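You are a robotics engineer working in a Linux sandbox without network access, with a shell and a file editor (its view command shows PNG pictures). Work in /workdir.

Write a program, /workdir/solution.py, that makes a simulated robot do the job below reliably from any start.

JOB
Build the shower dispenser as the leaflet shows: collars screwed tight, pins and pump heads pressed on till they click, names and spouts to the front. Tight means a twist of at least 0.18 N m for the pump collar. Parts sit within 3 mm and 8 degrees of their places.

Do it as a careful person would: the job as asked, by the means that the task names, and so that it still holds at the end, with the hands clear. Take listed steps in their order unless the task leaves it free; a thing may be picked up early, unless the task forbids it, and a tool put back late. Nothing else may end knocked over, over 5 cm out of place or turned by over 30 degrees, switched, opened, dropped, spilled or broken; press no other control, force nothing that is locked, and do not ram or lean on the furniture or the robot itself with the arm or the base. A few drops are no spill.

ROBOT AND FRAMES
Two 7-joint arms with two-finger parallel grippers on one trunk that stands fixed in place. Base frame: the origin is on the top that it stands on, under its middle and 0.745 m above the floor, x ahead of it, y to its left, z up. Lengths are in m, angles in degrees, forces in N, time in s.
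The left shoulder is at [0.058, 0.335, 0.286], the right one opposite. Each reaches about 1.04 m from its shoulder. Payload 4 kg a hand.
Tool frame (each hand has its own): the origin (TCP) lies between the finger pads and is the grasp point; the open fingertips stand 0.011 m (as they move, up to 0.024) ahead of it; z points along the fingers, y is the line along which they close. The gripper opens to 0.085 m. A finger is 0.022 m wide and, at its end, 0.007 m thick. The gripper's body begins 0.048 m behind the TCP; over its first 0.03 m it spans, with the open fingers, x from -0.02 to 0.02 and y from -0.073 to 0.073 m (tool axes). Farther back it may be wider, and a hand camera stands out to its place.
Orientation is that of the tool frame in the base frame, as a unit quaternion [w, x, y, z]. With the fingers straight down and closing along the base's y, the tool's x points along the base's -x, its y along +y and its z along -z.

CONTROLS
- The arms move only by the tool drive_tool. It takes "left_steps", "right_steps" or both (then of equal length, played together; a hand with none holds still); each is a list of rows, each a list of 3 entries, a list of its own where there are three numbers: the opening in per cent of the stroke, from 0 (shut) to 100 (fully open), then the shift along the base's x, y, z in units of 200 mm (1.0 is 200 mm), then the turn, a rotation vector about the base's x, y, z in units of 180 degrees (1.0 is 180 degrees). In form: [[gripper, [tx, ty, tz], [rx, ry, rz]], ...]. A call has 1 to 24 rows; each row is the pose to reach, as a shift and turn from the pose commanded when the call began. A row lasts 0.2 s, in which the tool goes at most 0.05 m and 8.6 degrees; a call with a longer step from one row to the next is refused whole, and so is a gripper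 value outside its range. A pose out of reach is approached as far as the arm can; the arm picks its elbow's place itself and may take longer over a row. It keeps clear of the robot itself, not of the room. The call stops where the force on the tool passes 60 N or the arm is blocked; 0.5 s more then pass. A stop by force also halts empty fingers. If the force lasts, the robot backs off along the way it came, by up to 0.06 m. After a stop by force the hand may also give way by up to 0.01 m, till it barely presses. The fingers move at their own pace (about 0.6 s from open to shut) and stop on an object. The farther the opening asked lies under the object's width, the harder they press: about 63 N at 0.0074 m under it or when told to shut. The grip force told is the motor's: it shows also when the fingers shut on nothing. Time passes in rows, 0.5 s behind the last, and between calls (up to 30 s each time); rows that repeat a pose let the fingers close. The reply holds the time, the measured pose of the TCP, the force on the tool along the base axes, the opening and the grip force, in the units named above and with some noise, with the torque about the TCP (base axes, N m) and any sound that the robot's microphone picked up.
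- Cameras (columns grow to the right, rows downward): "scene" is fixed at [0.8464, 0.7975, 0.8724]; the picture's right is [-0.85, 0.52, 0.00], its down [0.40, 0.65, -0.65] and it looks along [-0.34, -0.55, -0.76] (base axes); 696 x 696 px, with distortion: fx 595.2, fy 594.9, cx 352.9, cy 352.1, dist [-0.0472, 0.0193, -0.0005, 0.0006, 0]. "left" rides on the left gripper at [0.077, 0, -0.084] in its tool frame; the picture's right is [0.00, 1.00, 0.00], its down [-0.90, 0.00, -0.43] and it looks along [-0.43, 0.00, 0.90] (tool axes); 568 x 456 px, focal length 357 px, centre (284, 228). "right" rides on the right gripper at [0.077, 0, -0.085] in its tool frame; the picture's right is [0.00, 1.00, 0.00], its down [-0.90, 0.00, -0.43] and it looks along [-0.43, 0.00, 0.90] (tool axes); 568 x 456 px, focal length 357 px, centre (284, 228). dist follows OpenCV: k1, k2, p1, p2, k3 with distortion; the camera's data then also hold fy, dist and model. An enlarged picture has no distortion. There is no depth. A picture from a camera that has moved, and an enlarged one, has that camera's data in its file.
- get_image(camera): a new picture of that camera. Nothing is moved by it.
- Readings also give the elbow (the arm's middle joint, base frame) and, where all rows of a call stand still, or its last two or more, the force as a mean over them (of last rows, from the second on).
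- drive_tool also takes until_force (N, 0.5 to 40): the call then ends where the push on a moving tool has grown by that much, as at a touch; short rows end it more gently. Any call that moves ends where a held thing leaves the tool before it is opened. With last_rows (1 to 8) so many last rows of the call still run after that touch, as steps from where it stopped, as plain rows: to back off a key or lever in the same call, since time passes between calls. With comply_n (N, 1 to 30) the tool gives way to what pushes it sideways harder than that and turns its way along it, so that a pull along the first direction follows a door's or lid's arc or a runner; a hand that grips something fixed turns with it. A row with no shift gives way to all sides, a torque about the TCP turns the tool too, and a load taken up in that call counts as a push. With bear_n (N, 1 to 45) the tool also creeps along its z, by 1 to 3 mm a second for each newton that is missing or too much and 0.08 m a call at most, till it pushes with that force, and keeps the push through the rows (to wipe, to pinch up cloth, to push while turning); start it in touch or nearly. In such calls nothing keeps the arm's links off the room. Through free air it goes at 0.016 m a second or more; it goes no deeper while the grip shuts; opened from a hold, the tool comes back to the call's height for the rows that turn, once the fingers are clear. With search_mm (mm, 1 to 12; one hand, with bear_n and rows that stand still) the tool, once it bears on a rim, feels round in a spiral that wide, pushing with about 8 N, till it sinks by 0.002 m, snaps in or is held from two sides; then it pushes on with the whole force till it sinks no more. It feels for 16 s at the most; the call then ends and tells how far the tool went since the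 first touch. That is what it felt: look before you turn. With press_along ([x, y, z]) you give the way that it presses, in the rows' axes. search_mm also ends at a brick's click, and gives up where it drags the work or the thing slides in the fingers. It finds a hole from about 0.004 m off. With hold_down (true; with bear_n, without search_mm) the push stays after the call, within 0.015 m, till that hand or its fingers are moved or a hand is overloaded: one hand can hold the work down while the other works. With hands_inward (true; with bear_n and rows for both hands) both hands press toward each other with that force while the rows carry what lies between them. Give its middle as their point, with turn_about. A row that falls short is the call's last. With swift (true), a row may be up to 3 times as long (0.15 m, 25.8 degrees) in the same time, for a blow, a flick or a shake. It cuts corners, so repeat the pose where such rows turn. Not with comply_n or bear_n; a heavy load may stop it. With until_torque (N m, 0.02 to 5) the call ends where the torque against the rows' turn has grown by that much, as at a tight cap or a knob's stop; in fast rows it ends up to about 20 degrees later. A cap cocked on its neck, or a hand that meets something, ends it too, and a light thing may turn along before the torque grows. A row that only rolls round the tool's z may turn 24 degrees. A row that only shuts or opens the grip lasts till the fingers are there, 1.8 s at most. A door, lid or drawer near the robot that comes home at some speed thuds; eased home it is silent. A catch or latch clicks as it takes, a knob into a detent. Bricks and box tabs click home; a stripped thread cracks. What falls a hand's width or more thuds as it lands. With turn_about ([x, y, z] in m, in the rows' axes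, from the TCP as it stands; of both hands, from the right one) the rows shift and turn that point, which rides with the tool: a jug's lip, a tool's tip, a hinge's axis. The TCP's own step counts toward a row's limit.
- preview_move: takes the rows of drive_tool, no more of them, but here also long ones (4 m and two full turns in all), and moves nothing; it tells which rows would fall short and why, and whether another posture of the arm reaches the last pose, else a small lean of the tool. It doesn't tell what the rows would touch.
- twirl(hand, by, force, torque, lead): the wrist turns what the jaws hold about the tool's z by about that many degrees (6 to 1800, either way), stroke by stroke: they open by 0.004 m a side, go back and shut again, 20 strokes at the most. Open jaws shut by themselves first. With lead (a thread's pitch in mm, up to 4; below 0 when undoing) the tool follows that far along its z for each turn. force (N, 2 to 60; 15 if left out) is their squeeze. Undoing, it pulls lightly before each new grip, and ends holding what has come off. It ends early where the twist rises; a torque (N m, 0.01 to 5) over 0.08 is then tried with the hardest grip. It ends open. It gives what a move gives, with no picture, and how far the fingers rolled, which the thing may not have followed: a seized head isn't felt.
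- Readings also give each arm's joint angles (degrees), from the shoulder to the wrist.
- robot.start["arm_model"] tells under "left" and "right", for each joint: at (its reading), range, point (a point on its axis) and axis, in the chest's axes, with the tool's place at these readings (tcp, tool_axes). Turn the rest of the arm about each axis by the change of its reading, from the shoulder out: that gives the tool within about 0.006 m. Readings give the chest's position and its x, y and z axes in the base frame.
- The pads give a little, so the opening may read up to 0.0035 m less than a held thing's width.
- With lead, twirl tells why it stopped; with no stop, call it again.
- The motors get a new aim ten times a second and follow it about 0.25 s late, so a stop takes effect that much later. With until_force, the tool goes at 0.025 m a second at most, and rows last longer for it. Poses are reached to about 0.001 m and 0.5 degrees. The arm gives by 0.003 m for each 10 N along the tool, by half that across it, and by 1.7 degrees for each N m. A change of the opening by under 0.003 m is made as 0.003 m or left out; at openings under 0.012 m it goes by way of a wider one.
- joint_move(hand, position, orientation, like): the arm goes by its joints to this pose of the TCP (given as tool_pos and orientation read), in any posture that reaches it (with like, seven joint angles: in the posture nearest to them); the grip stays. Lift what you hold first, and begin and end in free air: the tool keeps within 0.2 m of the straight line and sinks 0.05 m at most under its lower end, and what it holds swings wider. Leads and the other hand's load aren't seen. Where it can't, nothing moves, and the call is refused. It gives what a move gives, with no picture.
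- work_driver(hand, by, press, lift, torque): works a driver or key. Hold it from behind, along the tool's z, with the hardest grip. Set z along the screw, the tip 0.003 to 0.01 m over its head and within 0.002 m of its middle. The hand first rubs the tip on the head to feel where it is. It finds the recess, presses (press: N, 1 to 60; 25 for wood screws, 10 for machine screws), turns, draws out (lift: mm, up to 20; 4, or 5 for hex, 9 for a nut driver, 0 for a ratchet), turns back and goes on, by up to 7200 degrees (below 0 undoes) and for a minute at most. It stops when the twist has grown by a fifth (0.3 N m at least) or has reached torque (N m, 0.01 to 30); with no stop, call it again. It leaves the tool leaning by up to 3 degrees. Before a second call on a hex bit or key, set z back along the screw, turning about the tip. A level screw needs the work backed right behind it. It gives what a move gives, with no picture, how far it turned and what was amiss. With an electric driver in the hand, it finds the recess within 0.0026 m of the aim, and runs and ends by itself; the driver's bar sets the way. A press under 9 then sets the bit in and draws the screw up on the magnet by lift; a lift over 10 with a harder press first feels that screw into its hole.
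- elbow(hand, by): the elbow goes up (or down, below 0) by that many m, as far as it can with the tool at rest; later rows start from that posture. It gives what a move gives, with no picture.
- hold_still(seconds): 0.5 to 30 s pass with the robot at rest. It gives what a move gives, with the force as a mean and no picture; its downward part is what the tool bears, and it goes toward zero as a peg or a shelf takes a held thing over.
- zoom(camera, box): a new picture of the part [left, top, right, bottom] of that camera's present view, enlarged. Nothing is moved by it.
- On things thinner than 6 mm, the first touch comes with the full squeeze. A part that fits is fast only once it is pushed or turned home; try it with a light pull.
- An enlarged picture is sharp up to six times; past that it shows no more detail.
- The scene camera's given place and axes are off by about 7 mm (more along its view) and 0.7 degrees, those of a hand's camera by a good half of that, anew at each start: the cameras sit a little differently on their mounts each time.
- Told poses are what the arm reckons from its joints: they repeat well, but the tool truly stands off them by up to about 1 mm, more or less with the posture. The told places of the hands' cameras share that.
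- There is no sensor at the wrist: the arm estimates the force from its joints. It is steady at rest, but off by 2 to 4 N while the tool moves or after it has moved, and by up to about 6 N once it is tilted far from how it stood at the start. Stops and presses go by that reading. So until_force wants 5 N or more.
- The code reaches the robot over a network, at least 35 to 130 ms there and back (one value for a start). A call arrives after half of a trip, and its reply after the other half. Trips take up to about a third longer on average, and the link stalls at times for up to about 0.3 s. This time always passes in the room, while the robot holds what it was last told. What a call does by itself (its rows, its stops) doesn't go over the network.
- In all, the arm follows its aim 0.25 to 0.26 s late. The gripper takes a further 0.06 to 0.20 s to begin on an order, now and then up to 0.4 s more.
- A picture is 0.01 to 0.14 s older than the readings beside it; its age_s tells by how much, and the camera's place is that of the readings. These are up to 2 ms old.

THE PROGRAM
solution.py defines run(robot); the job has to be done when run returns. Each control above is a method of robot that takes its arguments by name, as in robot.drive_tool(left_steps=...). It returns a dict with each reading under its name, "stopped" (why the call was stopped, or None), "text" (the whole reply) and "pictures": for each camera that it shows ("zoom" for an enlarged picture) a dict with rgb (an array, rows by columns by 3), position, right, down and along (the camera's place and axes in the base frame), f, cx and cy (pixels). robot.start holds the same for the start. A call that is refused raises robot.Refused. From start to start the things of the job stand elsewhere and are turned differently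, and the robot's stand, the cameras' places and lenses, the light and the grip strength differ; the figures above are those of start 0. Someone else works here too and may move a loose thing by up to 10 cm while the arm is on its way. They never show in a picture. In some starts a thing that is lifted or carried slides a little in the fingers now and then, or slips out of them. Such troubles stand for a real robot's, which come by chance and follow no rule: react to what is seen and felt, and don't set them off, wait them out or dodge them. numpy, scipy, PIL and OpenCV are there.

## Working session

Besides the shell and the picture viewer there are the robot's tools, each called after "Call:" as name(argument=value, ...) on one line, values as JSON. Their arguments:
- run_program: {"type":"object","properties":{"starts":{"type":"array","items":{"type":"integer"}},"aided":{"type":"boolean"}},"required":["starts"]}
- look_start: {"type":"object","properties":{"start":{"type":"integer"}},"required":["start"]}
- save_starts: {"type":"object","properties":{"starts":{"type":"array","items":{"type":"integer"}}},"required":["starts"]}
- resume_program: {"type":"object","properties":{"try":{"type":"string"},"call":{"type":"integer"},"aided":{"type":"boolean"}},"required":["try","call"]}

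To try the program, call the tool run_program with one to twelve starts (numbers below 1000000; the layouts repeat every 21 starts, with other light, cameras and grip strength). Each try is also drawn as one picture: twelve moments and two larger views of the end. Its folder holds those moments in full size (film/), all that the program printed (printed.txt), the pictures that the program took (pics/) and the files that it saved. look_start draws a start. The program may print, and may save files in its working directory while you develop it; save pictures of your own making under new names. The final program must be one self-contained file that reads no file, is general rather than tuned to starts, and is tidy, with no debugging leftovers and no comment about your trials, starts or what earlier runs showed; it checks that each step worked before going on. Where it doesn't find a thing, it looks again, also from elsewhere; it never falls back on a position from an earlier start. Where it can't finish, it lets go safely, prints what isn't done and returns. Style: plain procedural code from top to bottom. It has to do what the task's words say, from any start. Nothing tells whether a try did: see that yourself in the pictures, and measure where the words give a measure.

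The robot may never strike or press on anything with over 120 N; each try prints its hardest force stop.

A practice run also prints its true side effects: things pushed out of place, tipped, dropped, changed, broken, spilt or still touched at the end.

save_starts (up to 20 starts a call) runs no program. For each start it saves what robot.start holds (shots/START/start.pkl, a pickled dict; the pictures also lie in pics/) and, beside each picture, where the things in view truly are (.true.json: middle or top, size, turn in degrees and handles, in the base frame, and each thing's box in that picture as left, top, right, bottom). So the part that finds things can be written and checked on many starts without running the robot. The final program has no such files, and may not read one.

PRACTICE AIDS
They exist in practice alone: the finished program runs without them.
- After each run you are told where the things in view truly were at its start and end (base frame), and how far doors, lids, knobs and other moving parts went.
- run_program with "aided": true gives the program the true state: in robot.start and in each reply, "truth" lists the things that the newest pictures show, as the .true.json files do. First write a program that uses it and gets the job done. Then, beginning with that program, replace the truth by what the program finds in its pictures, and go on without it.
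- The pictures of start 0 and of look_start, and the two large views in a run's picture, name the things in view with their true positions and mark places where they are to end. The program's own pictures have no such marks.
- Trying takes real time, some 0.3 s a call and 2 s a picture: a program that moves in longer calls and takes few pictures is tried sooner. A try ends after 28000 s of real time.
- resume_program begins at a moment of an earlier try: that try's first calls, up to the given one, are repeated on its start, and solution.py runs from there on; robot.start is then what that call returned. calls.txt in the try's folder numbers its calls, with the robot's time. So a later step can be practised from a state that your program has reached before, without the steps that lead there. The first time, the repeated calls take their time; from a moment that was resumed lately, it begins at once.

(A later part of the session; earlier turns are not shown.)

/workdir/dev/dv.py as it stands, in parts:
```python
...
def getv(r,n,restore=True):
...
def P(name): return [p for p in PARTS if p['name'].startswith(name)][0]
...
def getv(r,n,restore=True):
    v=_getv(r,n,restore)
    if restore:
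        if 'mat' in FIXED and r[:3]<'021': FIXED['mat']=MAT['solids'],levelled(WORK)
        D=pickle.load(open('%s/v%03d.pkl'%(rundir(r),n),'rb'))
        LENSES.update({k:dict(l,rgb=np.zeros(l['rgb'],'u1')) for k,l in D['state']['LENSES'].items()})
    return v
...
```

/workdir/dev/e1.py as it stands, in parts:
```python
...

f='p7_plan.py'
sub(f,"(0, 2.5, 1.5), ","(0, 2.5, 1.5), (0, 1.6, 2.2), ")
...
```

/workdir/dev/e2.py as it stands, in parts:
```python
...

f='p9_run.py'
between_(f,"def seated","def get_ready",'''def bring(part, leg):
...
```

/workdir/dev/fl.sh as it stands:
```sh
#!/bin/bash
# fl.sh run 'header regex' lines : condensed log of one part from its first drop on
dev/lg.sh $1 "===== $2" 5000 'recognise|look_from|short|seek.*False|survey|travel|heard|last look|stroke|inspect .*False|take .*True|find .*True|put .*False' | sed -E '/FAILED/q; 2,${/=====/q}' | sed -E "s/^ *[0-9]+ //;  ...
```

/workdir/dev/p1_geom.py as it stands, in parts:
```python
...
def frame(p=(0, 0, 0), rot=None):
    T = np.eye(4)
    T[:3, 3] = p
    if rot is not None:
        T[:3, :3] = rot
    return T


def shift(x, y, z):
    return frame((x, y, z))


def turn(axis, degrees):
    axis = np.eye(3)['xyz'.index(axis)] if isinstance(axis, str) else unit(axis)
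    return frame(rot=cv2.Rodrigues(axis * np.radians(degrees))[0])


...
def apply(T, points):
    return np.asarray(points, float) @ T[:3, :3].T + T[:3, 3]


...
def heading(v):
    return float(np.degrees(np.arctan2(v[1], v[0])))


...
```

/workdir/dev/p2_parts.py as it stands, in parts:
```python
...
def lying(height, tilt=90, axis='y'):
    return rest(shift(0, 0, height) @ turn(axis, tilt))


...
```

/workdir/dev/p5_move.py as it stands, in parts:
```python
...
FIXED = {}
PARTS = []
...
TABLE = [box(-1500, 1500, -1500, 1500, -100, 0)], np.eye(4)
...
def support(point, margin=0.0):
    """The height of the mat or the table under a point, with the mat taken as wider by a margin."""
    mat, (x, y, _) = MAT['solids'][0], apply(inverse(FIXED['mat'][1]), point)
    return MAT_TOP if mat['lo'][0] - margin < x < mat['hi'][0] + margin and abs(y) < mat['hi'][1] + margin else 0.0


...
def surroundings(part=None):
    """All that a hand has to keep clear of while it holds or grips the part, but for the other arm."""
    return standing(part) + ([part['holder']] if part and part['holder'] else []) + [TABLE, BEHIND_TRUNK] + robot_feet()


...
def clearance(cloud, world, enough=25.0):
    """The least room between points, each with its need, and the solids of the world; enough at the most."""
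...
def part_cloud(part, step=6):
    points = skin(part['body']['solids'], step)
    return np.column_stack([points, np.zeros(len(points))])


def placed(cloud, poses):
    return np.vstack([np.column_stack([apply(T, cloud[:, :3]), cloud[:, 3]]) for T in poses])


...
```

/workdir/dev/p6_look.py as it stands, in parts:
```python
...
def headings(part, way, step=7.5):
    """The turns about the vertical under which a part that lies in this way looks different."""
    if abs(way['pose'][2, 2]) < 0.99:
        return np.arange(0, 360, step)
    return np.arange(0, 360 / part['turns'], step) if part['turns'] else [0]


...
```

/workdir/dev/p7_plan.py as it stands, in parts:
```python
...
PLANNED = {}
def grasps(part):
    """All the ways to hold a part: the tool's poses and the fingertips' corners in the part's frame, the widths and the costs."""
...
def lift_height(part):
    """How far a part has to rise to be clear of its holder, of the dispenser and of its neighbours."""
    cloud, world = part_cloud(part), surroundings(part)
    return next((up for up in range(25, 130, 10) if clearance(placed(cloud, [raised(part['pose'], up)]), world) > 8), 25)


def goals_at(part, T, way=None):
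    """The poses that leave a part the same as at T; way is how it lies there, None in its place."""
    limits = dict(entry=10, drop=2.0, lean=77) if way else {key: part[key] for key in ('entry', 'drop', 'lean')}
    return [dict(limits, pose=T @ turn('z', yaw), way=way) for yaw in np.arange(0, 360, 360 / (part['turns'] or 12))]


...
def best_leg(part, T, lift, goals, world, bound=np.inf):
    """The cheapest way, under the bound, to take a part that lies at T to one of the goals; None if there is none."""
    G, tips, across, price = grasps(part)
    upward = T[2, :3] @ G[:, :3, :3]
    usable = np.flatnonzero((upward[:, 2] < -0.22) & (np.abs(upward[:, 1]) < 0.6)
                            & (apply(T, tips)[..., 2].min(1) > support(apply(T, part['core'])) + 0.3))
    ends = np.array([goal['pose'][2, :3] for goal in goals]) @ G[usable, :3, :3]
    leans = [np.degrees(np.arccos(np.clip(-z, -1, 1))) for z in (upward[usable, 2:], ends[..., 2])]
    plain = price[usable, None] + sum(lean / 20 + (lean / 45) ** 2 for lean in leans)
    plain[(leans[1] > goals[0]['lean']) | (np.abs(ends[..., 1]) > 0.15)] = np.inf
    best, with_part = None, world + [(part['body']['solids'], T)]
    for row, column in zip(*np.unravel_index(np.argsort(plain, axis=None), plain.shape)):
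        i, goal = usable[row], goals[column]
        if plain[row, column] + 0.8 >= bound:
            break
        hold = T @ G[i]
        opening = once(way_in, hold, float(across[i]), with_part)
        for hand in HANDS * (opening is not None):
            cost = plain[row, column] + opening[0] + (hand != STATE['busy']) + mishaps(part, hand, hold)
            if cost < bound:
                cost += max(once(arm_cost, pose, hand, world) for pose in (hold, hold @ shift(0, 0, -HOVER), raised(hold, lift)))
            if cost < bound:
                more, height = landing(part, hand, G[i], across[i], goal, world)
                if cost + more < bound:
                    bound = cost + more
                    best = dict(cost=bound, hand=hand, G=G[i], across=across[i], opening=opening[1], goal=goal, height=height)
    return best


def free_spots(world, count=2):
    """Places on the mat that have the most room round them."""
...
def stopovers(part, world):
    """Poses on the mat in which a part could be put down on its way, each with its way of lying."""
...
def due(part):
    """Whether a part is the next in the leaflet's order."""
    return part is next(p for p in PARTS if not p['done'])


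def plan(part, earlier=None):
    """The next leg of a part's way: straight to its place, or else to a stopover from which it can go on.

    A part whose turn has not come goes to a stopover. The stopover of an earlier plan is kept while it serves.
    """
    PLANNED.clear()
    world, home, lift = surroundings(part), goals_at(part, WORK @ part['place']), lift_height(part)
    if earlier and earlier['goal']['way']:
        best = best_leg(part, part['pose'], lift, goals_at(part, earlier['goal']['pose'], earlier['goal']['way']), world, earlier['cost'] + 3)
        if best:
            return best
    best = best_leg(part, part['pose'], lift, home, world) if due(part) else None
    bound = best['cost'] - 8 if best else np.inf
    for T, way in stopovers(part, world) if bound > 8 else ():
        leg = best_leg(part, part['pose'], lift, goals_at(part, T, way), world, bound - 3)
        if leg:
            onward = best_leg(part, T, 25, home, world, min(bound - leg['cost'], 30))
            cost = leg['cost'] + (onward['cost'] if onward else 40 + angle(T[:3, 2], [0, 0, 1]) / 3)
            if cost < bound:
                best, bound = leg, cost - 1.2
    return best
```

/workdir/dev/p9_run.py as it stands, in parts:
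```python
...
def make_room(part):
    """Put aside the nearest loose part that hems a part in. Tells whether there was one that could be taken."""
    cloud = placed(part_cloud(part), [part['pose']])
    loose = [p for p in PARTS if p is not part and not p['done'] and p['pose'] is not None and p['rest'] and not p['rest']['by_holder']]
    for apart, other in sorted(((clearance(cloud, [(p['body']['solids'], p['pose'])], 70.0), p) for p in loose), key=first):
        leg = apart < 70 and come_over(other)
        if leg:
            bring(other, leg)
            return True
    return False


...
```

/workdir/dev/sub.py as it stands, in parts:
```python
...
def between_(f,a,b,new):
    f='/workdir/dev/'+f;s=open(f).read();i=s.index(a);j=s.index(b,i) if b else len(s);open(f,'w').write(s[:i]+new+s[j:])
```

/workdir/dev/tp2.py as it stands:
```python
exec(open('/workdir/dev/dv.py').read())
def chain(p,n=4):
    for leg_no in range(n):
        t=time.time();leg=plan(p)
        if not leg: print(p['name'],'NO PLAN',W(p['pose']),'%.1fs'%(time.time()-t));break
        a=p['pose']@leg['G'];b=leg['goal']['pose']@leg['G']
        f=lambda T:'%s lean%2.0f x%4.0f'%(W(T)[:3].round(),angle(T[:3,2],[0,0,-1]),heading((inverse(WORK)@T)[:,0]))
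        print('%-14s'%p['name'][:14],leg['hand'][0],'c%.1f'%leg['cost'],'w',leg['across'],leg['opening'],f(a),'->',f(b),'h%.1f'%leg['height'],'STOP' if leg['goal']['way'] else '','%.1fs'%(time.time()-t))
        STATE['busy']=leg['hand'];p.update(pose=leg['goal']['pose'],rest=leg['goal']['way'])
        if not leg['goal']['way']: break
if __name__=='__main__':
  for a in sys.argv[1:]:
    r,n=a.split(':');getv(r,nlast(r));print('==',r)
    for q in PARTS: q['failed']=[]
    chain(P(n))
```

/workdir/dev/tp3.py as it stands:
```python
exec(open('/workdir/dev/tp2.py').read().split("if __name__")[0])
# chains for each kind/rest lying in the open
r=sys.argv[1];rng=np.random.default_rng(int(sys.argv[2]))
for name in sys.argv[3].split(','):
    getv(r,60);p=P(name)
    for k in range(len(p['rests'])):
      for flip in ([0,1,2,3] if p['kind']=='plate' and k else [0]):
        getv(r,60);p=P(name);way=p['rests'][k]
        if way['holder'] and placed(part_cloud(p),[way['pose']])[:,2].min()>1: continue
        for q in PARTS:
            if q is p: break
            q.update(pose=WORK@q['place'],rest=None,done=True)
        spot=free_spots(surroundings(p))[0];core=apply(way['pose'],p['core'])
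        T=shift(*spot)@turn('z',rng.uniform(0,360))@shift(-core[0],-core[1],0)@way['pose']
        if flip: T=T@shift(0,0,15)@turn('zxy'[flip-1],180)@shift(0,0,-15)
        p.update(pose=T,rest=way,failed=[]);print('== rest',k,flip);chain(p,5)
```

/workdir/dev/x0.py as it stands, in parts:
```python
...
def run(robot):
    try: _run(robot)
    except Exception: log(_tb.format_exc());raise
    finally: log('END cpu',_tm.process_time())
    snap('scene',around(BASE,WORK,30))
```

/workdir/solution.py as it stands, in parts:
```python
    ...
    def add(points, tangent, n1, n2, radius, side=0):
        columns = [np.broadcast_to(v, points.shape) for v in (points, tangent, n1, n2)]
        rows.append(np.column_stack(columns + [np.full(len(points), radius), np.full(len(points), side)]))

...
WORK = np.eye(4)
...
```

```bash
cd /workdir; python - <<'E'
import sys;sys.path.insert(0,'dev');from sub import *
between_('p7_plan.py',"def plan(part",None,'''def by_stopover(part, lift, stops, goals, world, bound):
    """The first leg of the cheapest way, under the bound, that leads over one of the stops to one of the goals; None if there is none."""
    best = None
    for T, way in stops:
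        leg = best_leg(part, part['pose'], lift, goals_at(part, T, way), world, bound - 3)
        onward = leg and best_leg(part, T, 25, goals, world, min(bound - leg['cost'], 30))
        if onward:
            best, bound = leg, leg['cost'] + onward['cost'] - 1.2
    return best


def plan(part, earlier=None):
    """The next leg of a part's way: straight to its place, or else to a stopover from which it can go on.

    A part whose turn has not come goes to a stopover. The stopover of an earlier plan is kept while it serves.
    """
    PLANNED.clear()
    world, goals, lift = surroundings(part), goals_at(part, WORK @ part['place']), lift_height(part)
    if earlier and earlier['goal']['way']:
        best = best_leg(part, part['pose'], lift, goals_at(part, earlier['goal']['pose'], earlier['goal']['way']), world, earlier['cost'] + 3)
        if best:
            return best
    best = best_leg(part, part['pose'], lift, goals, world) if due(part) else None
    if best and best['cost'] < 16:
        return best
    stops = list(stopovers(part, world))
    if not best and not best_leg(part, part['pose'], lift, [goal for T, way in stops for goal in goals_at(part, T, way)], world):
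        return None
    for _ in range(3):
        best = by_stopover(part, lift, stops, goals, world, best['cost'] - 8 if best else np.inf) or best
        if best:
            break
        goals = [goal for T, way in stops if best_leg(part, T, 25, goals, world, 17) for goal in goals_at(part, T, way)]
    return best
''')
sub('p7_plan.py',"""    G, tips, across, price = grasps(part)
""","""    if not goals:
        return None
    G, tips, across, price = grasps(part)
""")
sub('p9_run.py',"""hems a part in. Tells""","""hems in a part or its place. Tells""")
sub('p9_run.py',"placed(part_cloud(part), [part['pose']])","placed(part_cloud(part), [part['pose'], WORK @ part['place']])")
E
(python dev/tp3.py 020_start1 0 "orange name" > /tmp/a.txt 2>&1 &  python dev/tp3.py 020_start5 2 "orange name" > /tmp/b.txt 2>&1; wait); cut -c1-170 /tmp/a.txt /tmp/b.txt
```

```text
== rest 0 0
orange name pl l c2.5 w 5 21.0 [  80. -210.   45.] lean 0 x -41 -> [30.  0. 57.] lean 0 x  90 h1.7  0.3s
== rest 1 0
orange name pl l c14.4 w 44 60.0 [  79. -205.   24.] lean45 x -83 -> [  12. -341.   23.] lean45 x-150 h0.7 STOP 5.1s
orange name pl l c3.1 w 5 21.0 [  30. -330.   45.] lean 0 x -60 -> [30.  0. 57.] lean 0 x -90 h1.7  0.3s
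== rest 1 1
orange name pl r c15.0 w 30 46.0 [  84. -238.   22.] lean60 x 105 -> [  12. -323.   50.] lean30 x 150 h0.0 STOP 20.6s
orange name pl l c11.7 w 5 21.0 [  42. -309.   32.] lean60 x-120 -> [30. 10. 54.] lean30 x  90 h6.6  1.8s
== rest 1 2
orange name pl r c14.4 w 30 46.0 [  78. -225.   22.] lean60 x  96 -> [  45. -342.   36.] lean30 x -30 h0.0 STOP 19.5s
orange name pl l c11.7 w 5 21.0 [  42. -309.   32.] lean60 x-120 -> [30. 10. 54.] lean30 x  90 h6.6  1.8s
== rest 1 3
orange name plate NO PLAN [  84.6 -221.1    2.4  -34.6  -89.9  -32.7] 1.7s
== rest 2 0
orange name pl l c9.6 w 5 21.0 [  71. -224.   39.] lean30 x-122 -> [  15. -339.   35.] lean60 x  30 h0.0 STOP 15.3s
orange name pl l c2.9 w 5 21.0 [  30. -330.   45.] lean 0 x-150 -> [30.  0. 57.] lean 0 x  90 h1.7  0.2s
== rest 2 1
orange name pl r c12.2 w 5 21.0 [  76. -205.   58.] lean45 x -52 -> [  80. -246.   24.] lean45 x -90 h1.4 STOP 6.0s
orange name pl l c3.3 w 5 21.0 [  80. -210.   45.] lean 0 x  90 -> [30.  0. 57.] lean 0 x  90 h1.7  0.4s
== rest 2 2
orange name pl r c14.9 w 5 21.0 [ 105. -213.   39.] lean15 x  -7 -> [  80. -228.   37.] lean75 x  90 h1.5 STOP 10.9s
orange name pl l c3.3 w 5 21.0 [  80. -210.   45.] lean 0 x  90 -> [30.  0. 57.] lean 0 x  90 h1.7  0.4s
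== rest 2 3
orange name pl r c11.9 w 5 21.0 [  86. -232.   44.] lean75 x 105 -> [  80. -188.   34.] lean15 x  90 h0.0 STOP 20.0s
orange name pl l c3.3 w 5 21.0 [  80. -210.   45.] lean 0 x  90 -> [30.  0. 57.] lean 0 x  90 h1.7  0.4s
== rest 0 0
orange name pl l c2.8 w 5 21.0 [  55. -330.   45.] lean 0 x-131 -> [30. -0. 57.] lean 0 x  90 h1.7  0.4s
== rest 1 0
orange name pl l c5.4 w 30 46.0 [  58. -331.   24.] lean 0 x  62 -> [  52. -331.   24.] lean 0 x -60 h0.0 STOP 72.8s
orange name pl l c14.1 w 44 60.0 [  62. -326.   25.] lean30 x  30 -> [  66. -310.   26.] lean60 x-120 h0.0 STOP 2.5s
orange name pl l c2.9 w 5 21.0 [  55. -330.   45.] lean 0 x -30 -> [30. -0. 57.] lean 0 x  90 h1.7  0.2s
== rest 1 1
orange name pl r c18.4 w 44 60.0 [  73. -337.   21.] lean60 x 158 -> [48. -0. 49.] lean30 x  -0 h5.6  0.8s
== rest 1 2
orange name pl r c18.4 w 30 46.0 [  63. -335.   25.] lean45 x 168 -> [  77. -333.   31.] lean45 x  -0 h0.0 STOP 24.8s
orange name pl l c11.9 w 5 21.0 [  55. -306.   32.] lean60 x -90 -> [30. 10. 54.] lean30 x  90 h6.6  3.8s
== rest 1 3
orange name pl l c14.9 w 44 60.0 [  59. -305.   21.] lean60 x -99 -> [48. -0. 49.] lean30 x  -0 h5.6  0.9s
== rest 2 0
orange name pl l c10.1 w 5 21.0 [  42. -340.   40.] lean30 x-143 -> [  55. -313.   35.] lean60 x -90 h0.0 STOP 8.8s
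orange name pl l c2.4 w 5 21.0 [  55. -330.   45.] lean 0 x -90 -> [30. -0. 57.] lean 0 x -90 h1.7  0.2s
== rest 2 1
orange name pl r c14.3 w 5 21.0 [  76. -321.   37.] lean45 x  23 -> [ 30. -15.  52.] lean45 x  90 h7.4  4.9s
== rest 2 2
orange name plate NO PLAN [  65.9 -335.    22.3  -90.     0.2   64.8] 8.6s
== rest 2 3
orange name pl l c12.0 w 5 21.0 [  38. -353.   38.] lean45 x-126 -> [30. 15. 52.] lean45 x -90 h7.4  4.2s
```

```bash
cd /workdir; python - <<'E'
import sys;sys.path.insert(0,'dev');from sub import *
between_('p7_plan.py',"def stopovers(","def due(",'''def stopovers(part, world):
    """Poses on the mat in which a part could be put down on its way, each with its way of lying."""
    cloud, things = part_cloud(part), [thing for thing in world if thing is not FIXED['mat'] and thing is not TABLE]
    for spot, way, flip in itertools.product(free_spots(world), part['rests'], (0, 180)):
        pose = way['pose'] @ turn('z', flip)
        if placed(cloud, [pose])[:, 2].min() < 1 and (not flip or part['kind'] == 'plate' and pose[2, 2] < 0.9):
            core = apply(pose, part['core'])
            for yaw in headings(part, way)[::4]:
                T = shift(*spot) @ turn('z', yaw + heading(WORK[:, 0])) @ shift(-core[0], -core[1], 0) @ pose
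                points = placed(cloud, [T])
                if clearance(points, things) > 6 and all(support(p) for p in points[::40, :3]):
                    yield T, way


''')
E
cat > dev/t2.py <<'E'
exec(open('/workdir/dev/tp2.py').read().split("if __name__")[0])
import cProfile,pstats
getv('020_start1',60);p=P('orange name')
for q in PARTS:
    if q is p: break
    q.update(pose=WORK@q['place'],rest=None,done=True)
T=WORK@frame([84.6,-221.1,2.5],Rotation.from_euler('xyz',[-34.6,-90,-32.7],degrees=True).as_matrix())
p.update(pose=T,rest=p['rests'][1],failed=[])
cProfile.run('chain(p,5)','/tmp/prof')
pstats.Stats('/tmp/prof').sort_stats('cumtime').print_stats(14)
E
python dev/t2.py | cut -c1-160 | grep -v '^$'
```

```text
orange name pl l c5.3 w 30 46.0 [  79. -207.   24.] lean 0 x  23 -> [  28. -333.   24.] lean 0 x -30 h0.0 STOP 10.9s
orange name pl l c15.4 w 44 60.0 [  40. -314.   21.] lean60 x-120 -> [48.  0. 49.] lean30 x  -0 h5.6  0.3s
Mon Dec 28 09:21:38 2026    /tmp/prof
         8619359 function calls (8616643 primitive calls) in 11.232 seconds
   Ordered by: cumulative time
   List reduced from 253 to 14 due to restriction <14>
   ncalls  tottime  percall  cumtime  percall filename:lineno(function)
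        1    0.000    0.000   11.232   11.232 {built-in method builtins.exec}
        1    0.000    0.000   11.232   11.232 <string>:1(<module>)
        1    0.000    0.000   11.232   11.232 <string>:2(chain)
        2    0.000    0.000   11.229    5.615 /workdir/dev/p7_plan.py:174(plan)
      147    0.070    0.000   10.927    0.074 /workdir/dev/p7_plan.py:100(best_leg)
    12367    0.054    0.000   10.442    0.001 /workdir/dev/p7_plan.py:24(once)
        1    0.001    0.001    9.506    9.506 /workdir/dev/p7_plan.py:163(by_stopover)
5730/3026    0.005    0.000    6.159    0.002 {built-in method builtins.max}
     1931    0.030    0.000    6.087    0.003 /workdir/dev/p7_plan.py:64(arm_cost)
     9212    0.005    0.000    5.432    0.001 /workdir/dev/p7_plan.py:122(<genexpr>)
     3884    0.867    0.000    5.347    0.001 /workdir/dev/p5_move.py:60(clearance)
     1683    0.016    0.000    4.239    0.003 /workdir/dev/p7_plan.py:32(hand_room)
     1931    0.194    0.000    4.095    0.002 /workdir/dev/p4_arm.py:84(postures)
     1352    0.349    0.000    3.246    0.002 /workdir/dev/p4_arm.py:59(settle)
```

```bash
cd /workdir; cat > dev/build.py <<'E'
"""build.py [extra files]: parts p0..p9 plus the given files -> solution.py (without extras the log lines are left out)"""
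import sys,glob,re
fs=sorted(glob.glob('/workdir/dev/p[0-9]*.py'))+sys.argv[1:]
s='\n\n\n'.join(open(f).read().strip('\n') for f in fs)+'\n'
if not sys.argv[1:]: s=re.sub(r'(?m)^ *log\(.*\n','',s)
open('/workdir/solution.py','w').write(s)
E
cat > dev/names.py <<'E'
"""undefined and unused global names, unused locals in solution.py"""
import ast,builtins,symtable,re
src=open('/workdir/solution.py').read();top=symtable.symtable(src,'s','exec')
defined={s.get_name() for s in top.get_symbols() if s.is_assigned() or s.is_imported() or s.is_namespace()}
used=set()
def walk(t):
    for s in t.get_symbols():
        if s.is_referenced() and (s.is_global() or t is top): used.add(s.get_name())
        if t is not top and s.is_local() and s.get_name() in defined: print('shadow',t.get_name(),s.get_name())
    for c in t.get_children(): walk(c)
walk(top)
print('undefined',[n for n in used if n not in defined and not hasattr(builtins,n)])
print('unused',[n for n in defined-used if n!='run'])
for f in ast.walk(ast.parse(src)):
    if isinstance(f,ast.FunctionDef):
        st={n.id for n in ast.walk(f) if isinstance(n,ast.Name) and isinstance(n.ctx,ast.Store)}|{a.arg for a in f.args.args}
        ld={n.id for n in ast.walk(f) if isinstance(n,ast.Name) and isinstance(n.ctx,ast.Load)}
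        if st-ld-{'_'}: print('unused local',f.name,st-ld-{'_'})
E
python dev/build.py; python dev/names.py; wc solution.py; python dev/build.py dev/x0.py; python -c "import ast;ast.parse(open('solution.py').read())"
```

```text
shadow shift x
shadow shift y
shadow shift z
shadow rod x
shadow rod y
shadow bounds s
shadow filled s
shadow hidden s
shadow shape s
shadow shape k
shadow shape i
shadow skin s
shadow kind s
shadow kit z
shadow kit y
shadow fingers k
shadow fingers s
shadow pads k
shadow on_level z
shadow seen_edges across
shadow genexpr k
shadow edge_points across
shadow find_edges line
shadow find_edges offset
shadow genexpr k
shadow edge_rows offset
shadow scan across
shadow align yaw
shadow evidence k
shadow evidence s
shadow genexpr k
shadow about_z yaw
shadow search x
shadow search y
shadow search across
shadow agreement k
shadow genexpr k
shadow genexpr k
shadow tool x
shadow tool y
shadow tool z
shadow postures lower
shadow postures z
shadow postures y
shadow postures s
shadow postures i
shadow genexpr s
shadow support x
shadow support y
shadow arm_points k
shadow arm_solids x
shadow arm_solids y
shadow arm_solids z
shadow hand_cloud s
shadow genexpr s
shadow distances s
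shadow glide k
shadow swing x
shadow swing y
shadow swing z
shadow travel z
shadow calibrate k
shadow viewpoints yaw
shadow recognise_anyhow yaw
shadow recognise_anyhow k
shadow read_label z
shadow grasps line
shadow grasps across
shadow hand_room across
shadow way_in across
shadow release_height across
shadow goals_at yaw
shadow landing across
shadow best_leg across
shadow best_leg i
shadow best_leg z
shadow stopovers yaw
shadow step_aside x
shadow step_aside y
shadow find x
shadow find y
shadow as_it_hangs yaw
shadow come_upright yaw
shadow roll_to k
undefined []
unused []
  2165  14938 108556 solution.py
```

Call:
run_program(starts=[12,15,17,19,13,5], aided=true)

```text
start 12: the program ran to its end; ended at 1269 s after 823 calls; force stops 0; side effects: none; picture: runs/021_start12/film.png
truly, at the start (base frame, m): refill bottle middle [0.214, -0.069, 0.064], turned 45.0 degrees; name plate middle [0.301, -0.272, 0.027], turned 45.0 degrees; dosing pump middle [0.52, 0.237, 0.078], turned 45.0 degrees; refill bottle middle [0.152, -0.107, 0.064], turned -168.0 degrees; name plate middle [0.417, -0.156, 0.027], turned 45.0 degrees; dosing pump middle [0.578, 0.295, 0.078], turned 45.0 degrees; refill bottle middle [0.257, 0.01, 0.064], turned -140.0 degrees; name plate middle [0.359, -0.214, 0.027], turned 45.0 degrees; dosing pump middle [0.636, 0.353, 0.078], turned 45.0 degrees; locking bar middle [0.53, -0.021, 0.025], turned 45.0 degrees; drip trough middle [0.26, -0.119, 0.02], turned 45.0 degrees; drip grid middle [0.313, -0.171, 0.023], turned 45.0 degrees; pump collar middle [0.566, 0.191, 0.022], turned 45.0 degrees; pump head middle [0.621, 0.135, 0.021], turned 45.0 degrees; pump collar middle [0.608, 0.242, 0.022], turned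 10.0 degrees; pump head middle [0.679, 0.193, 0.021], turned 45.0 degrees
truly, at the end (base frame, m): refill bottle middle [0.376, 0.044, 0.07], turned 45.0 degrees; name plate middle [0.398, 0.023, 0.039], turned 45.0 degrees; dosing pump middle [0.466, 0.132, 0.09], turned 12.0 degrees; refill bottle middle [0.421, 0.089, 0.07], turned -135.0 degrees; name plate middle [0.442, 0.068, 0.039], turned 45.0 degrees; dosing pump middle [0.377, 0.045, 0.09], turned 14.0 degrees; refill bottle middle [0.465, 0.133, 0.07], turned -135.0 degrees; name plate middle [0.486, 0.111, 0.039], turned 45.0 degrees; dosing pump middle [0.421, 0.088, 0.09], turned 14.0 degrees; locking bar middle [0.421, 0.088, 0.104], turned 45.0 degrees; drip trough middle [0.463, 0.045, 0.026], turned 45.0 degrees; drip grid middle [0.463, 0.044, 0.032], turned 45.0 degrees; pump collar middle [0.421, 0.089, 0.117], turned 0.0 degrees; pump head middle [0.479, 0.119, 0.153], turned 45.0 degrees; pump collar middle [0.465, 0.133, 0.117], turned -2.0 degrees; pump head middle [0.434, 0.075, 0.153], turned 45.0 degrees
The dispenser is built.

start 15: the program ran to its end; ended at 1336 s after 858 calls; force stops 0; side effects: none; picture: runs/021_start15/film.png
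truly, at the start (base frame, m): refill bottle middle [0.431, -0.03, 0.064], turned -19.0 degrees; name plate middle [0.655, -0.129, 0.027], turned 90.0 degrees; dosing pump middle [0.45, 0.385, 0.078], turned 90.0 degrees; refill bottle middle [0.422, -0.148, 0.064], turned 161.0 degrees; name plate middle [0.655, 0.035, 0.027], turned 90.0 degrees; dosing pump middle [0.45, 0.467, 0.078], turned 90.0 degrees; refill bottle middle [0.45, 0.035, 0.064], turned 90.0 degrees; name plate middle [0.655, -0.047, 0.027], turned 90.0 degrees; dosing pump middle [0.45, 0.549, 0.078], turned 90.0 degrees; locking bar middle [0.64, 0.21, 0.025], turned 90.0 degrees; drip trough middle [0.518, -0.05, 0.02], turned 90.0 degrees; drip grid middle [0.599, -0.067, 0.023], turned -86.0 degrees; pump collar middle [0.529, 0.367, 0.022], turned 133.0 degrees; pump head middle [0.594, 0.385, 0.021], turned 90.0 degrees; pump collar middle [0.515, 0.467, 0.022], turned 90.0 degrees; pump head middle [0.594, 0.467, 0.021], turned 90.0 degrees
truly, at the end (base frame, m): refill bottle middle [0.485, 0.147, 0.07], turned 0.0 degrees; name plate middle [0.515, 0.148, 0.039], turned 90.0 degrees; dosing pump middle [0.487, 0.271, 0.09], turned 61.0 degrees; refill bottle middle [0.486, 0.21, 0.07], turned 180.0 degrees; name plate middle [0.516, 0.21, 0.039], turned 90.0 degrees; dosing pump middle [0.486, 0.21, 0.09], turned 90.0 degrees; refill bottle middle [0.486, 0.271, 0.07], turned 90.0 degrees; name plate middle [0.515, 0.272, 0.039], turned 90.0 degrees; dosing pump middle [0.484, 0.147, 0.091], turned 63.0 degrees; locking bar middle [0.486, 0.209, 0.104], turned 90.0 degrees; drip trough middle [0.546, 0.209, 0.026], turned 90.0 degrees; drip grid middle [0.547, 0.21, 0.032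], turned -90.0 degrees; pump collar middle [0.485, 0.147, 0.117], turned 110.0 degrees; pump head middle [0.505, 0.21, 0.153], turned 90.0 degrees; pump collar middle [0.486, 0.271, 0.117], turned 49.0 degrees; pump head middle [0.505, 0.271, 0.153], turned 90.0 degrees
The dispenser is built.

start 17: the program ran to its end; ended at 1339 s after 866 calls; force stops 0; side effects: none; picture: runs/021_start17/film.png
truly, at the start (base frame, m): refill bottle middle [0.45, -0.047, 0.064], turned 90.0 degrees; name plate middle [0.655, -0.129, 0.027], turned 90.0 degrees; dosing pump middle [0.45, 0.385, 0.078], turned 90.0 degrees; refill bottle middle [0.434, -0.16, 0.064], turned 161.0 degrees; name plate middle [0.655, 0.035, 0.027], turned 90.0 degrees; dosing pump middle [0.45, 0.467, 0.078], turned 90.0 degrees; refill bottle middle [0.45, 0.035, 0.064], turned 90.0 degrees; name plate middle [0.655, -0.047, 0.027], turned 90.0 degrees; dosing pump middle [0.45, 0.549, 0.078], turned 90.0 degrees; locking bar middle [0.64, 0.21, 0.025], turned 90.0 degrees; drip trough middle [0.532, -0.121, 0.02], turned 89.0 degrees; drip grid middle [0.592, -0.05, 0.023], turned 90.0 degrees; pump collar middle [0.515, 0.385, 0.022], turned 90.0 degrees; pump head middle [0.594, 0.385, 0.021], turned 90.0 degrees; pump collar middle [0.507, 0.453, 0.022], turned 1.0 degrees; pump head middle [0.594, 0.467, 0.021], turned 90.0 degrees
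truly, at the end (base frame, m): refill bottle middle [0.485, 0.148, 0.07], turned 89.0 degrees; name plate middle [0.514, 0.147, 0.039], turned 90.0 degrees; dosing pump middle [0.486, 0.272, 0.09], turned 91.0 degrees; refill bottle middle [0.485, 0.209, 0.07], turned 180.0 degrees; name plate middle [0.515, 0.21, 0.039], turned 90.0 degrees; dosing pump middle [0.485, 0.21, 0.09], turned 27.0 degrees; refill bottle middle [0.485, 0.272, 0.07], turned 90.0 degrees; name plate middle [0.515, 0.272, 0.039], turned 90.0 degrees; dosing pump middle [0.486, 0.147, 0.09], turned 1.0 degrees; locking bar middle [0.486, 0.209, 0.104], turned 90.0 degrees; drip trough middle [0.544, 0.209, 0.026], turned 90.0 degrees; drip grid middle [0.543, 0.209, 0.032], turned 90.0 degrees; pump collar middle [0.485, 0.272, 0.117], turned 50.0 degrees; pump head middle [0.504, 0.147, 0.153], turned 89.0 degrees; pump collar middle [0.485, 0.209, 0.117], turned -43.0 degrees; pump head middle [0.503, 0.21, 0.153], turned 90.0 degrees
The dispenser is built.

start 19: the program ran to its end; ended at 1419 s after 906 calls; force stops 0; side effects: none; picture: runs/021_start19/film.png
truly, at the start (base frame, m): refill bottle middle [0.221, -0.055, 0.064], turned -30.0 degrees; name plate middle [0.301, -0.272, 0.027], turned 45.0 degrees; dosing pump middle [0.52, 0.237, 0.078], turned 45.0 degrees; refill bottle middle [0.127, -0.112, 0.064], turned 134.0 degrees; name plate middle [0.417, -0.156, 0.027], turned 45.0 degrees; dosing pump middle [0.578, 0.295, 0.078], turned 45.0 degrees; refill bottle middle [0.272, -0.011, 0.064], turned 45.0 degrees; name plate middle [0.359, -0.214, 0.027], turned 45.0 degrees; dosing pump middle [0.636, 0.353, 0.078], turned 45.0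 degrees; locking bar middle [0.53, -0.021, 0.025], turned 45.0 degrees; drip trough middle [0.26, -0.119, 0.02], turned 45.0 degrees; drip grid middle [0.313, -0.171, 0.023], turned 45.0 degrees; pump collar middle [0.566, 0.191, 0.022], turned 45.0 degrees; pump head middle [0.621, 0.135, 0.021], turned 45.0 degrees; pump collar middle [0.616, 0.26, 0.022], turned 57.0 degrees; pump head middle [0.679, 0.193, 0.021], turned 45.0 degrees
truly, at the end (base frame, m): refill bottle middle [0.377, 0.045, 0.07], turned -45.0 degrees; name plate middle [0.398, 0.023, 0.039], turned 45.0 degrees; dosing pump middle [0.465, 0.132, 0.09], turned 20.0 degrees; refill bottle middle [0.421, 0.089, 0.07], turned 135.0 degrees; name plate middle [0.442, 0.067, 0.039], turned 45.0 degrees; dosing pump middle [0.377, 0.045, 0.09], turned -11.0 degrees; refill bottle middle [0.465, 0.133, 0.07], turned 45.0 degrees; name plate middle [0.486, 0.111, 0.039], turned 45.0 degrees; dosing pump middle [0.421, 0.088, 0.09], turned 65.0 degrees; locking bar middle [0.422, 0.088, 0.104], turned 45.0 degrees; drip trough middle [0.463, 0.045, 0.026], turned 45.0 degrees; drip grid middle [0.463, 0.045, 0.032], turned 45.0 degrees; pump collar middle [0.421, 0.089, 0.117], turned -1.0 degrees; pump head middle [0.478, 0.119, 0.153], turned 45.0 degrees; pump collar middle [0.377, 0.045, 0.117], turned 14.0 degrees; pump head middle [0.39, 0.032, 0.153], turned 44.0 degrees
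The dispenser is built.

start 13: the program ran to its end; ended at 1357 s after 878 calls; force stops 0; side effects: none; picture: runs/021_start13/film.png
truly, at the start (base frame, m): name plate middle [0.337, -0.307, 0.027], turned 45.0 degrees; dosing pump middle [0.555, 0.202, 0.078], turned 45.0 degrees; name plate middle [0.453, -0.191, 0.027], turned 45.0 degrees; dosing pump middle [0.613, 0.26, 0.078], turned 45.0 degrees; refill bottle middle [0.308, -0.046, 0.064], turned 45.0 degrees; name plate middle [0.395, -0.249, 0.027], turned 45.0 degrees; dosing pump middle [0.671, 0.317, 0.078], turned 45.0 degrees; locking bar middle [0.566, -0.057, 0.025], turned 45.0 degrees; drip trough middle [0.296, -0.154, 0.02], turned 45.0 degrees; drip grid middle [0.348, -0.206, 0.023], turned 45.0 degrees; pump collar middle [0.601, 0.156, 0.022], turned 45.0 degrees; pump head middle [0.653, 0.098, 0.021], turned -46.0 degrees; pump collar middle [0.659, 0.214, 0.022], turned 45.0 degrees; pump head middle [0.715, 0.158, 0.021], turned 45.0 degrees; pump collar middle [0.717, 0.272, 0.022], turned 45.0 degrees; pump head middle [0.773, 0.216, 0.021], turned 45.0 degrees
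truly, at the end (base frame, m): refill bottle middle [0.412, 0.009, 0.07], turned 45.0 degrees; name plate middle [0.433, -0.012, 0.039], turned 44.0 degrees; dosing pump middle [0.501, 0.096, 0.09], turned 45.0 degrees; refill bottle middle [0.457, 0.053, 0.07], turned -45.0 degrees; name plate middle [0.478, 0.032, 0.039], turned 44.0 degrees; dosing pump middle [0.412, 0.01, 0.09], turned -15.0 degrees; refill bottle middle [0.5, 0.097, 0.07], turned 44.0 degrees; name plate middle [0.521, 0.075, 0.039], turned 45.0 degrees; dosing pump middle [0.457, 0.053, 0.09], turned -13.0 degrees; locking bar middle [0.457, 0.053, 0.104], turned 45.0 degrees; drip trough middle [0.499, 0.01, 0.026], turned 45.0 degrees; drip grid middle [0.499, 0.01, 0.032], turned 45.0 degrees; pump collar middle [0.412, 0.009, 0.117], turned 30.0 degrees; pump head middle [0.425, -0.003, 0.153], turned 45.0 degrees; pump collar middle [0.5, 0.097, 0.117], turned 2.0 degrees; pump head middle [0.514, 0.083, 0.154], turned 44.0 degrees
The dispenser is built.

start 5: the program ran to its end; ended at 1278 s after 945 calls; force stops 0; side effects: none; picture: runs/021_start5/film.png
truly, at the start (base frame, m): refill bottle middle [0.013, -0.177, 0.022], turned -64.0 degrees; name plate middle [0.301, -0.272, 0.027], turned 45.0 degrees; dosing pump middle [0.52, 0.237, 0.078], turned 45.0 degrees; name plate middle [0.417, -0.156, 0.027], turned 45.0 degrees; dosing pump middle [0.578, 0.295, 0.078], turned 45.0 degrees; refill bottle middle [0.272, -0.011, 0.064], turned 45.0 degrees; name plate middle [0.359, -0.214, 0.027], turned 45.0 degrees; dosing pump middle [0.636, 0.353, 0.078], turned 45.0 degrees; locking bar middle [0.53, -0.021, 0.025], turned 45.0 degrees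; drip trough middle [0.26, -0.119, 0.02], turned 45.0 degrees; drip grid middle [0.313, -0.171, 0.023], turned 45.0 degrees; pump collar middle [0.566, 0.191, 0.022], turned 45.0 degrees; pump head middle [0.621, 0.135, 0.021], turned 45.0 degrees; pump collar middle [0.612, 0.235, 0.022], turned 144.0 degrees; pump head middle [0.679, 0.193, 0.021], turned 45.0 degrees; pump collar middle [0.697, 0.307, 0.022], turned -46.0 degrees
truly, at the end (base frame, m): refill bottle middle [0.236, -0.184, 0.034], turned 105.0 degrees; name plate middle [0.397, 0.023, 0.039], turned 45.0 degrees; dosing pump middle [0.52, 0.237, 0.078], turned 45.0 degrees; refill bottle middle [0.193, -0.064, 0.064], turned 44.0 degrees; name plate middle [0.441, 0.067, 0.039], turned 45.0 degrees; dosing pump middle [0.578, 0.295, 0.078], turned 45.0 degrees; refill bottle middle [0.272, -0.011, 0.064], turned 45.0 degrees; name plate middle [0.485, 0.111, 0.039], turned 45.0 degrees; dosing pump middle [0.636, 0.353, 0.078], turned 45.0 degrees; locking bar middle [0.53, -0.021, 0.025], turned 45.0 degrees; drip trough middle [0.463, 0.047, 0.026], turned 45.0 degrees; drip grid middle [0.463, 0.047, 0.032], turned 45.0 degrees; pump collar middle [0.566, 0.191, 0.022], turned 45.0 degrees; pump head middle [0.621, 0.135, 0.021], turned 45.0 degrees; pump collar middle [0.612, 0.235, 0.022], turned 144.0 degrees; pump head middle [0.679, 0.193, 0.021], turned 45.0 degrees
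Not done: green bottle, orange bottle, blue bottle, locking bar, first pin, second pin, pump of the green bottle, pump of the orange bottle, pump of the blue bottle, collar of the green bottle, collar of the orange bottle, collar of the blue bottle, head of the green bottle, head of the orange bottle, head of the blue bottle
```

```bash
cd /workdir; cat dev/lg.sh; dev/fl.sh 021_start5 'green bottle' 70
```

```text
#!/bin/bash
# lg.sh run 'from pattern' [lines] [extra exclude]
grep -v -E "snap (left|right|scene)|travel.*True|choose_goal.*True|inspect.*True|  base |look_in_hand.*True|put .*True|feel_round|  done ${4:+|$4}" /workdir/runs/$1/log.txt | sed -n "/$2/,\$p" | sed -E "s/stopped in row [0-9]+ \((left|right) hand\): //g; s/the force on the tool changed by as much as was asked[^']*', [^}]*/FORCE/; s/it sank and bears again[^']*'/SANK/; s/the held thing left the tool[^}]*/LEFT/; s/ of the / /g; s/ cpu0\.[0-9]//; s/  +/ /g; s/([0-9]\.[0-9][0-9])[0-9]+/\1/g" | cut -c1-150 | head -${3:-100}
271 ===== green bottle
271 plan green bottle (left, 3.9, 60, W[-100 -475 18 179 0.1 -109], W[ 61 -322 30 -179 -0. 60 ], 0.0, True)
294 inspected 0.94 way1 W[ -83 -425 8.5 -95 89 155 ]
294 plan green bottle (left, 3.8, 60, W[-100 -475 18 179 0. -109], W[ 61 -322 30 -179 -0. 60 ], 0.0, True)
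310 MOVED joint_move refill bottle [-101 -475 122] -> [ 62 -320 122] tilt 90 90
319 plan green bottle (left, 11.0, 60, W[ 73 -302 27 -179 45 60], W[ 0. -68 80 -180 -45 90 ], 0.0, False)
326 inspected 0.97 way1 W[ 34 -368 20 49 89 109]
330 examined 0.95 way1 W[ 76 -296 21 -35 89 -155]
331 TRUTH unknown refill bottle [ 61 -321 20] 105 90 off 22
331 plan green bottle (left, 3.9, 60, W[ 50 -341 31 179 -0.2 -120], W[ 61 -322 30 -179 -0. 60 ], 0.0, True)
347 inspected 0.68 way1 W[ 77 -295 21 -40 89 -160]
351 examined 0.94 way1 W[ 36 -365 20 49 89 109]
352 plan green bottle (left, 3.3, 60, W[ 62 -320 30 179 0.2 -120 ], W[ 61 -322 30 179 0. -120 ], 0.0, True)
354 inspected 0.99 way1 W[ 36 -365 20 44 89 104]
358 examined 0.96 way1 W[ 36 -365 20 63 89 123 ]
359 plan green bottle (left, 3.3, 60, W[ 62 -320 30 179 0.2 -120 ], W[ 61 -322 30 179 0. -120 ], 0.0, True)
376 plan green bottle (left, 11.3, 60, W[ 73 -302 27 -179 45 60], W[ -0. -55 80 -180 -45 -90 ], 0.0, False)
388 inspected 0.97 way1 W[ 34 -369 20 45 89 105]
393 examined 0.96 way1 W[ 75 -297 21 -39 89 -159]
394 plan green bottle (left, 3.9, 60, W[ 49 -342 31 179 -0.2 -120], W[ 61 -322 30 -179 -0. 60 ], 0.0, True)
410 inspected 0.69 way1 W[ 77 -295 21 -42 89 -162]
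413 examined 0.94 way1 W[ 36 -366 20 53 89 113]
415 plan green bottle (left, 3.3, 60, W[ 62 -321 30 179 0.1 -119], W[ 61 -322 30 179 0. -120 ], 0.0, True)
417 inspected 0.97 way1 W[ 36 -367 20 40 89 100]
422 examined 0.95 way1 W[ 36 -367 20 52 89 112]
424 plan green bottle (left, 3.3, 60, W[ 62 -322 30 179 0.2 -119], W[ 61 -322 30 179 0. -120 ], 0.0, True)
443 plan green bottle (left, 11.3, 60, W[ 73 -302 27 -179 45 60], W[ -0. -55 80 -180 -45 -90 ], 0.0, False)
455 inspected 0.97 way1 W[ 34 -369 20 54 89 113]
459 examined 0.96 way1 W[ 76 -297 21 -43 89 -163]
460 plan green bottle (left, 3.9, 60, W[ 50 -342 31 179 -0.2 -120], W[ 61 -322 30 -179 -0. 60 ], 0.0, True)
476 inspected 0.70 way1 W[ 77 -296 21 -45 89 -165]
479 examined 0.94 way1 W[ 35 -367 20 62 89 122 ]
481 plan green bottle (left, 3.3, 60, W[ 62 -322 30 179 0.2 -120], W[ 61 -322 30 179 0. -120 ], 0.0, True)
483 inspected 0.98 way1 W[ 36 -367 20 57 89 116]
488 examined 0.95 way1 W[ 35 -367 21 62 89 122]
489 plan green bottle (left, 3.3, 60, W[ 62 -322 31 179 0.2 -120], W[ 61 -322 30 179 0. -120 ], 0.0, True)
506 plan green bottle (left, 11.3, 60, W[ 73 -302 27 -179 45 60], W[ -0. -55 80 -180 -45 -90 ], 0.0, False)
519 inspected 0.98 way1 W[ 35 -369 20 51 89 111]
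523 examined 0.95 way1 W[ 76 -297 21 -42 89 -163]
524 plan green bottle (left, 3.9, 60, W[ 50 -342 31 179 -0.2 -120], W[ 61 -322 30 -179 -0. 60 ], 0.0, True)
539 inspected 0.71 way1 W[ 77 -296 21 -46 89 -166]
543 examined 0.95 way1 W[ 36 -367 20 58 89 118]
544 plan green bottle (left, 3.3, 60, W[ 62 -322 30 179 0.2 -119], W[ 61 -322 30 179 0. -120 ], 0.0, True)
546 inspected 0.98 way1 W[ 36 -367 20 51 89 111]
550 examined 0.95 way1 W[ 36 -367 20 61 89 121]
551 plan green bottle (left, 3.3, 60, W[ 62 -322 30 179 0.2 -120 ], W[ 61 -322 30 179 0. -120 ], 0.0, True)
568 plan green bottle (left, 11.3, 60, W[ 73 -302 27 -179 45 60], W[ -0. -55 80 -180 -45 -90 ], 0.0, False)
581 inspected 0.97 way1 W[ 34 -369 20 47 89 107]
584 examined 0.96 way1 W[ 76 -297 21 -34 89 -154]
586 plan green bottle (left, 3.9, 60, W[ 50 -342 31 179 -0.2 -120], W[ 61 -322 30 -179 -0. 60 ], 0.0, True)
601 inspected 0.70 way1 W[ 76 -296 21 -37 89 -157]
605 examined 0.93 way1 W[ 35 -367 20 54 89 114]
606 plan green bottle (left, 3.3, 60, W[ 61 -322 30 179 0.1 -119], W[ 61 -322 30 179 0. -120 ], 0.0, True)
608 inspected 0.98 way1 W[ 36 -367 20 46 89 106]
612 examined 0.95 way1 W[ 36 -367 20 36 89 96]
614 plan green bottle (left, 3.3, 60, W[ 62 -322 30 179 0.2 -120 ], W[ 61 -322 30 179 0. -120 ], 0.0, True)
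630 plan green bottle (left, 11.3, 60, W[ 73 -302 27 -179 45 60], W[ -0. -55 80 -180 -45 -90 ], 0.0, False)
643 inspected 0.97 way1 W[ 35 -370 20 47 89 107]
646 examined 0.96 way1 W[ 76 -298 21 -31 89 -151]
648 plan green bottle (left, 3.9, 60, W[ 50 -343 31 179 -0.3 -120], W[ 61 -322 30 -179 -0. 60 ], 0.0, True)
663 inspected 0.70 way1 W[ 77 -296 21 -35 89 -155]
666 examined 0.94 way1 W[ 36 -368 20 59 89 119]
668 plan green bottle (left, 3.3, 60, W[ 62 -323 30 179 0.2 -119], W[ 61 -322 30 179 0. -120 ], 0.0, True)
670 inspected 0.98 way1 W[ 36 -367 20 53 89 113]
675 examined 0.95 way1 W[ 36 -367 20 58 89 119 ]
676 plan green bottle (left, 3.3, 60, W[ 62 -322 30 179 0.2 -120 ], W[ 61 -322 30 179 0. -120 ], 0.0, True)
694 plan green bottle (left, 11.3, 60, W[ 73 -302 27 -179 45 60], W[ -0. -55 80 -180 -45 -90 ], 0.0, False)
706 inspected 0.97 way1 W[ 34 -369 20 47 89 107]
711 examined 0.96 way1 W[ 75 -297 21 -42 89 -162]
713 plan green bottle (left, 3.9, 60, W[ 49 -342 31 179 -0.2 -120], W[ 61 -322 30 -179 -0. 60 ], 0.0, True)
```

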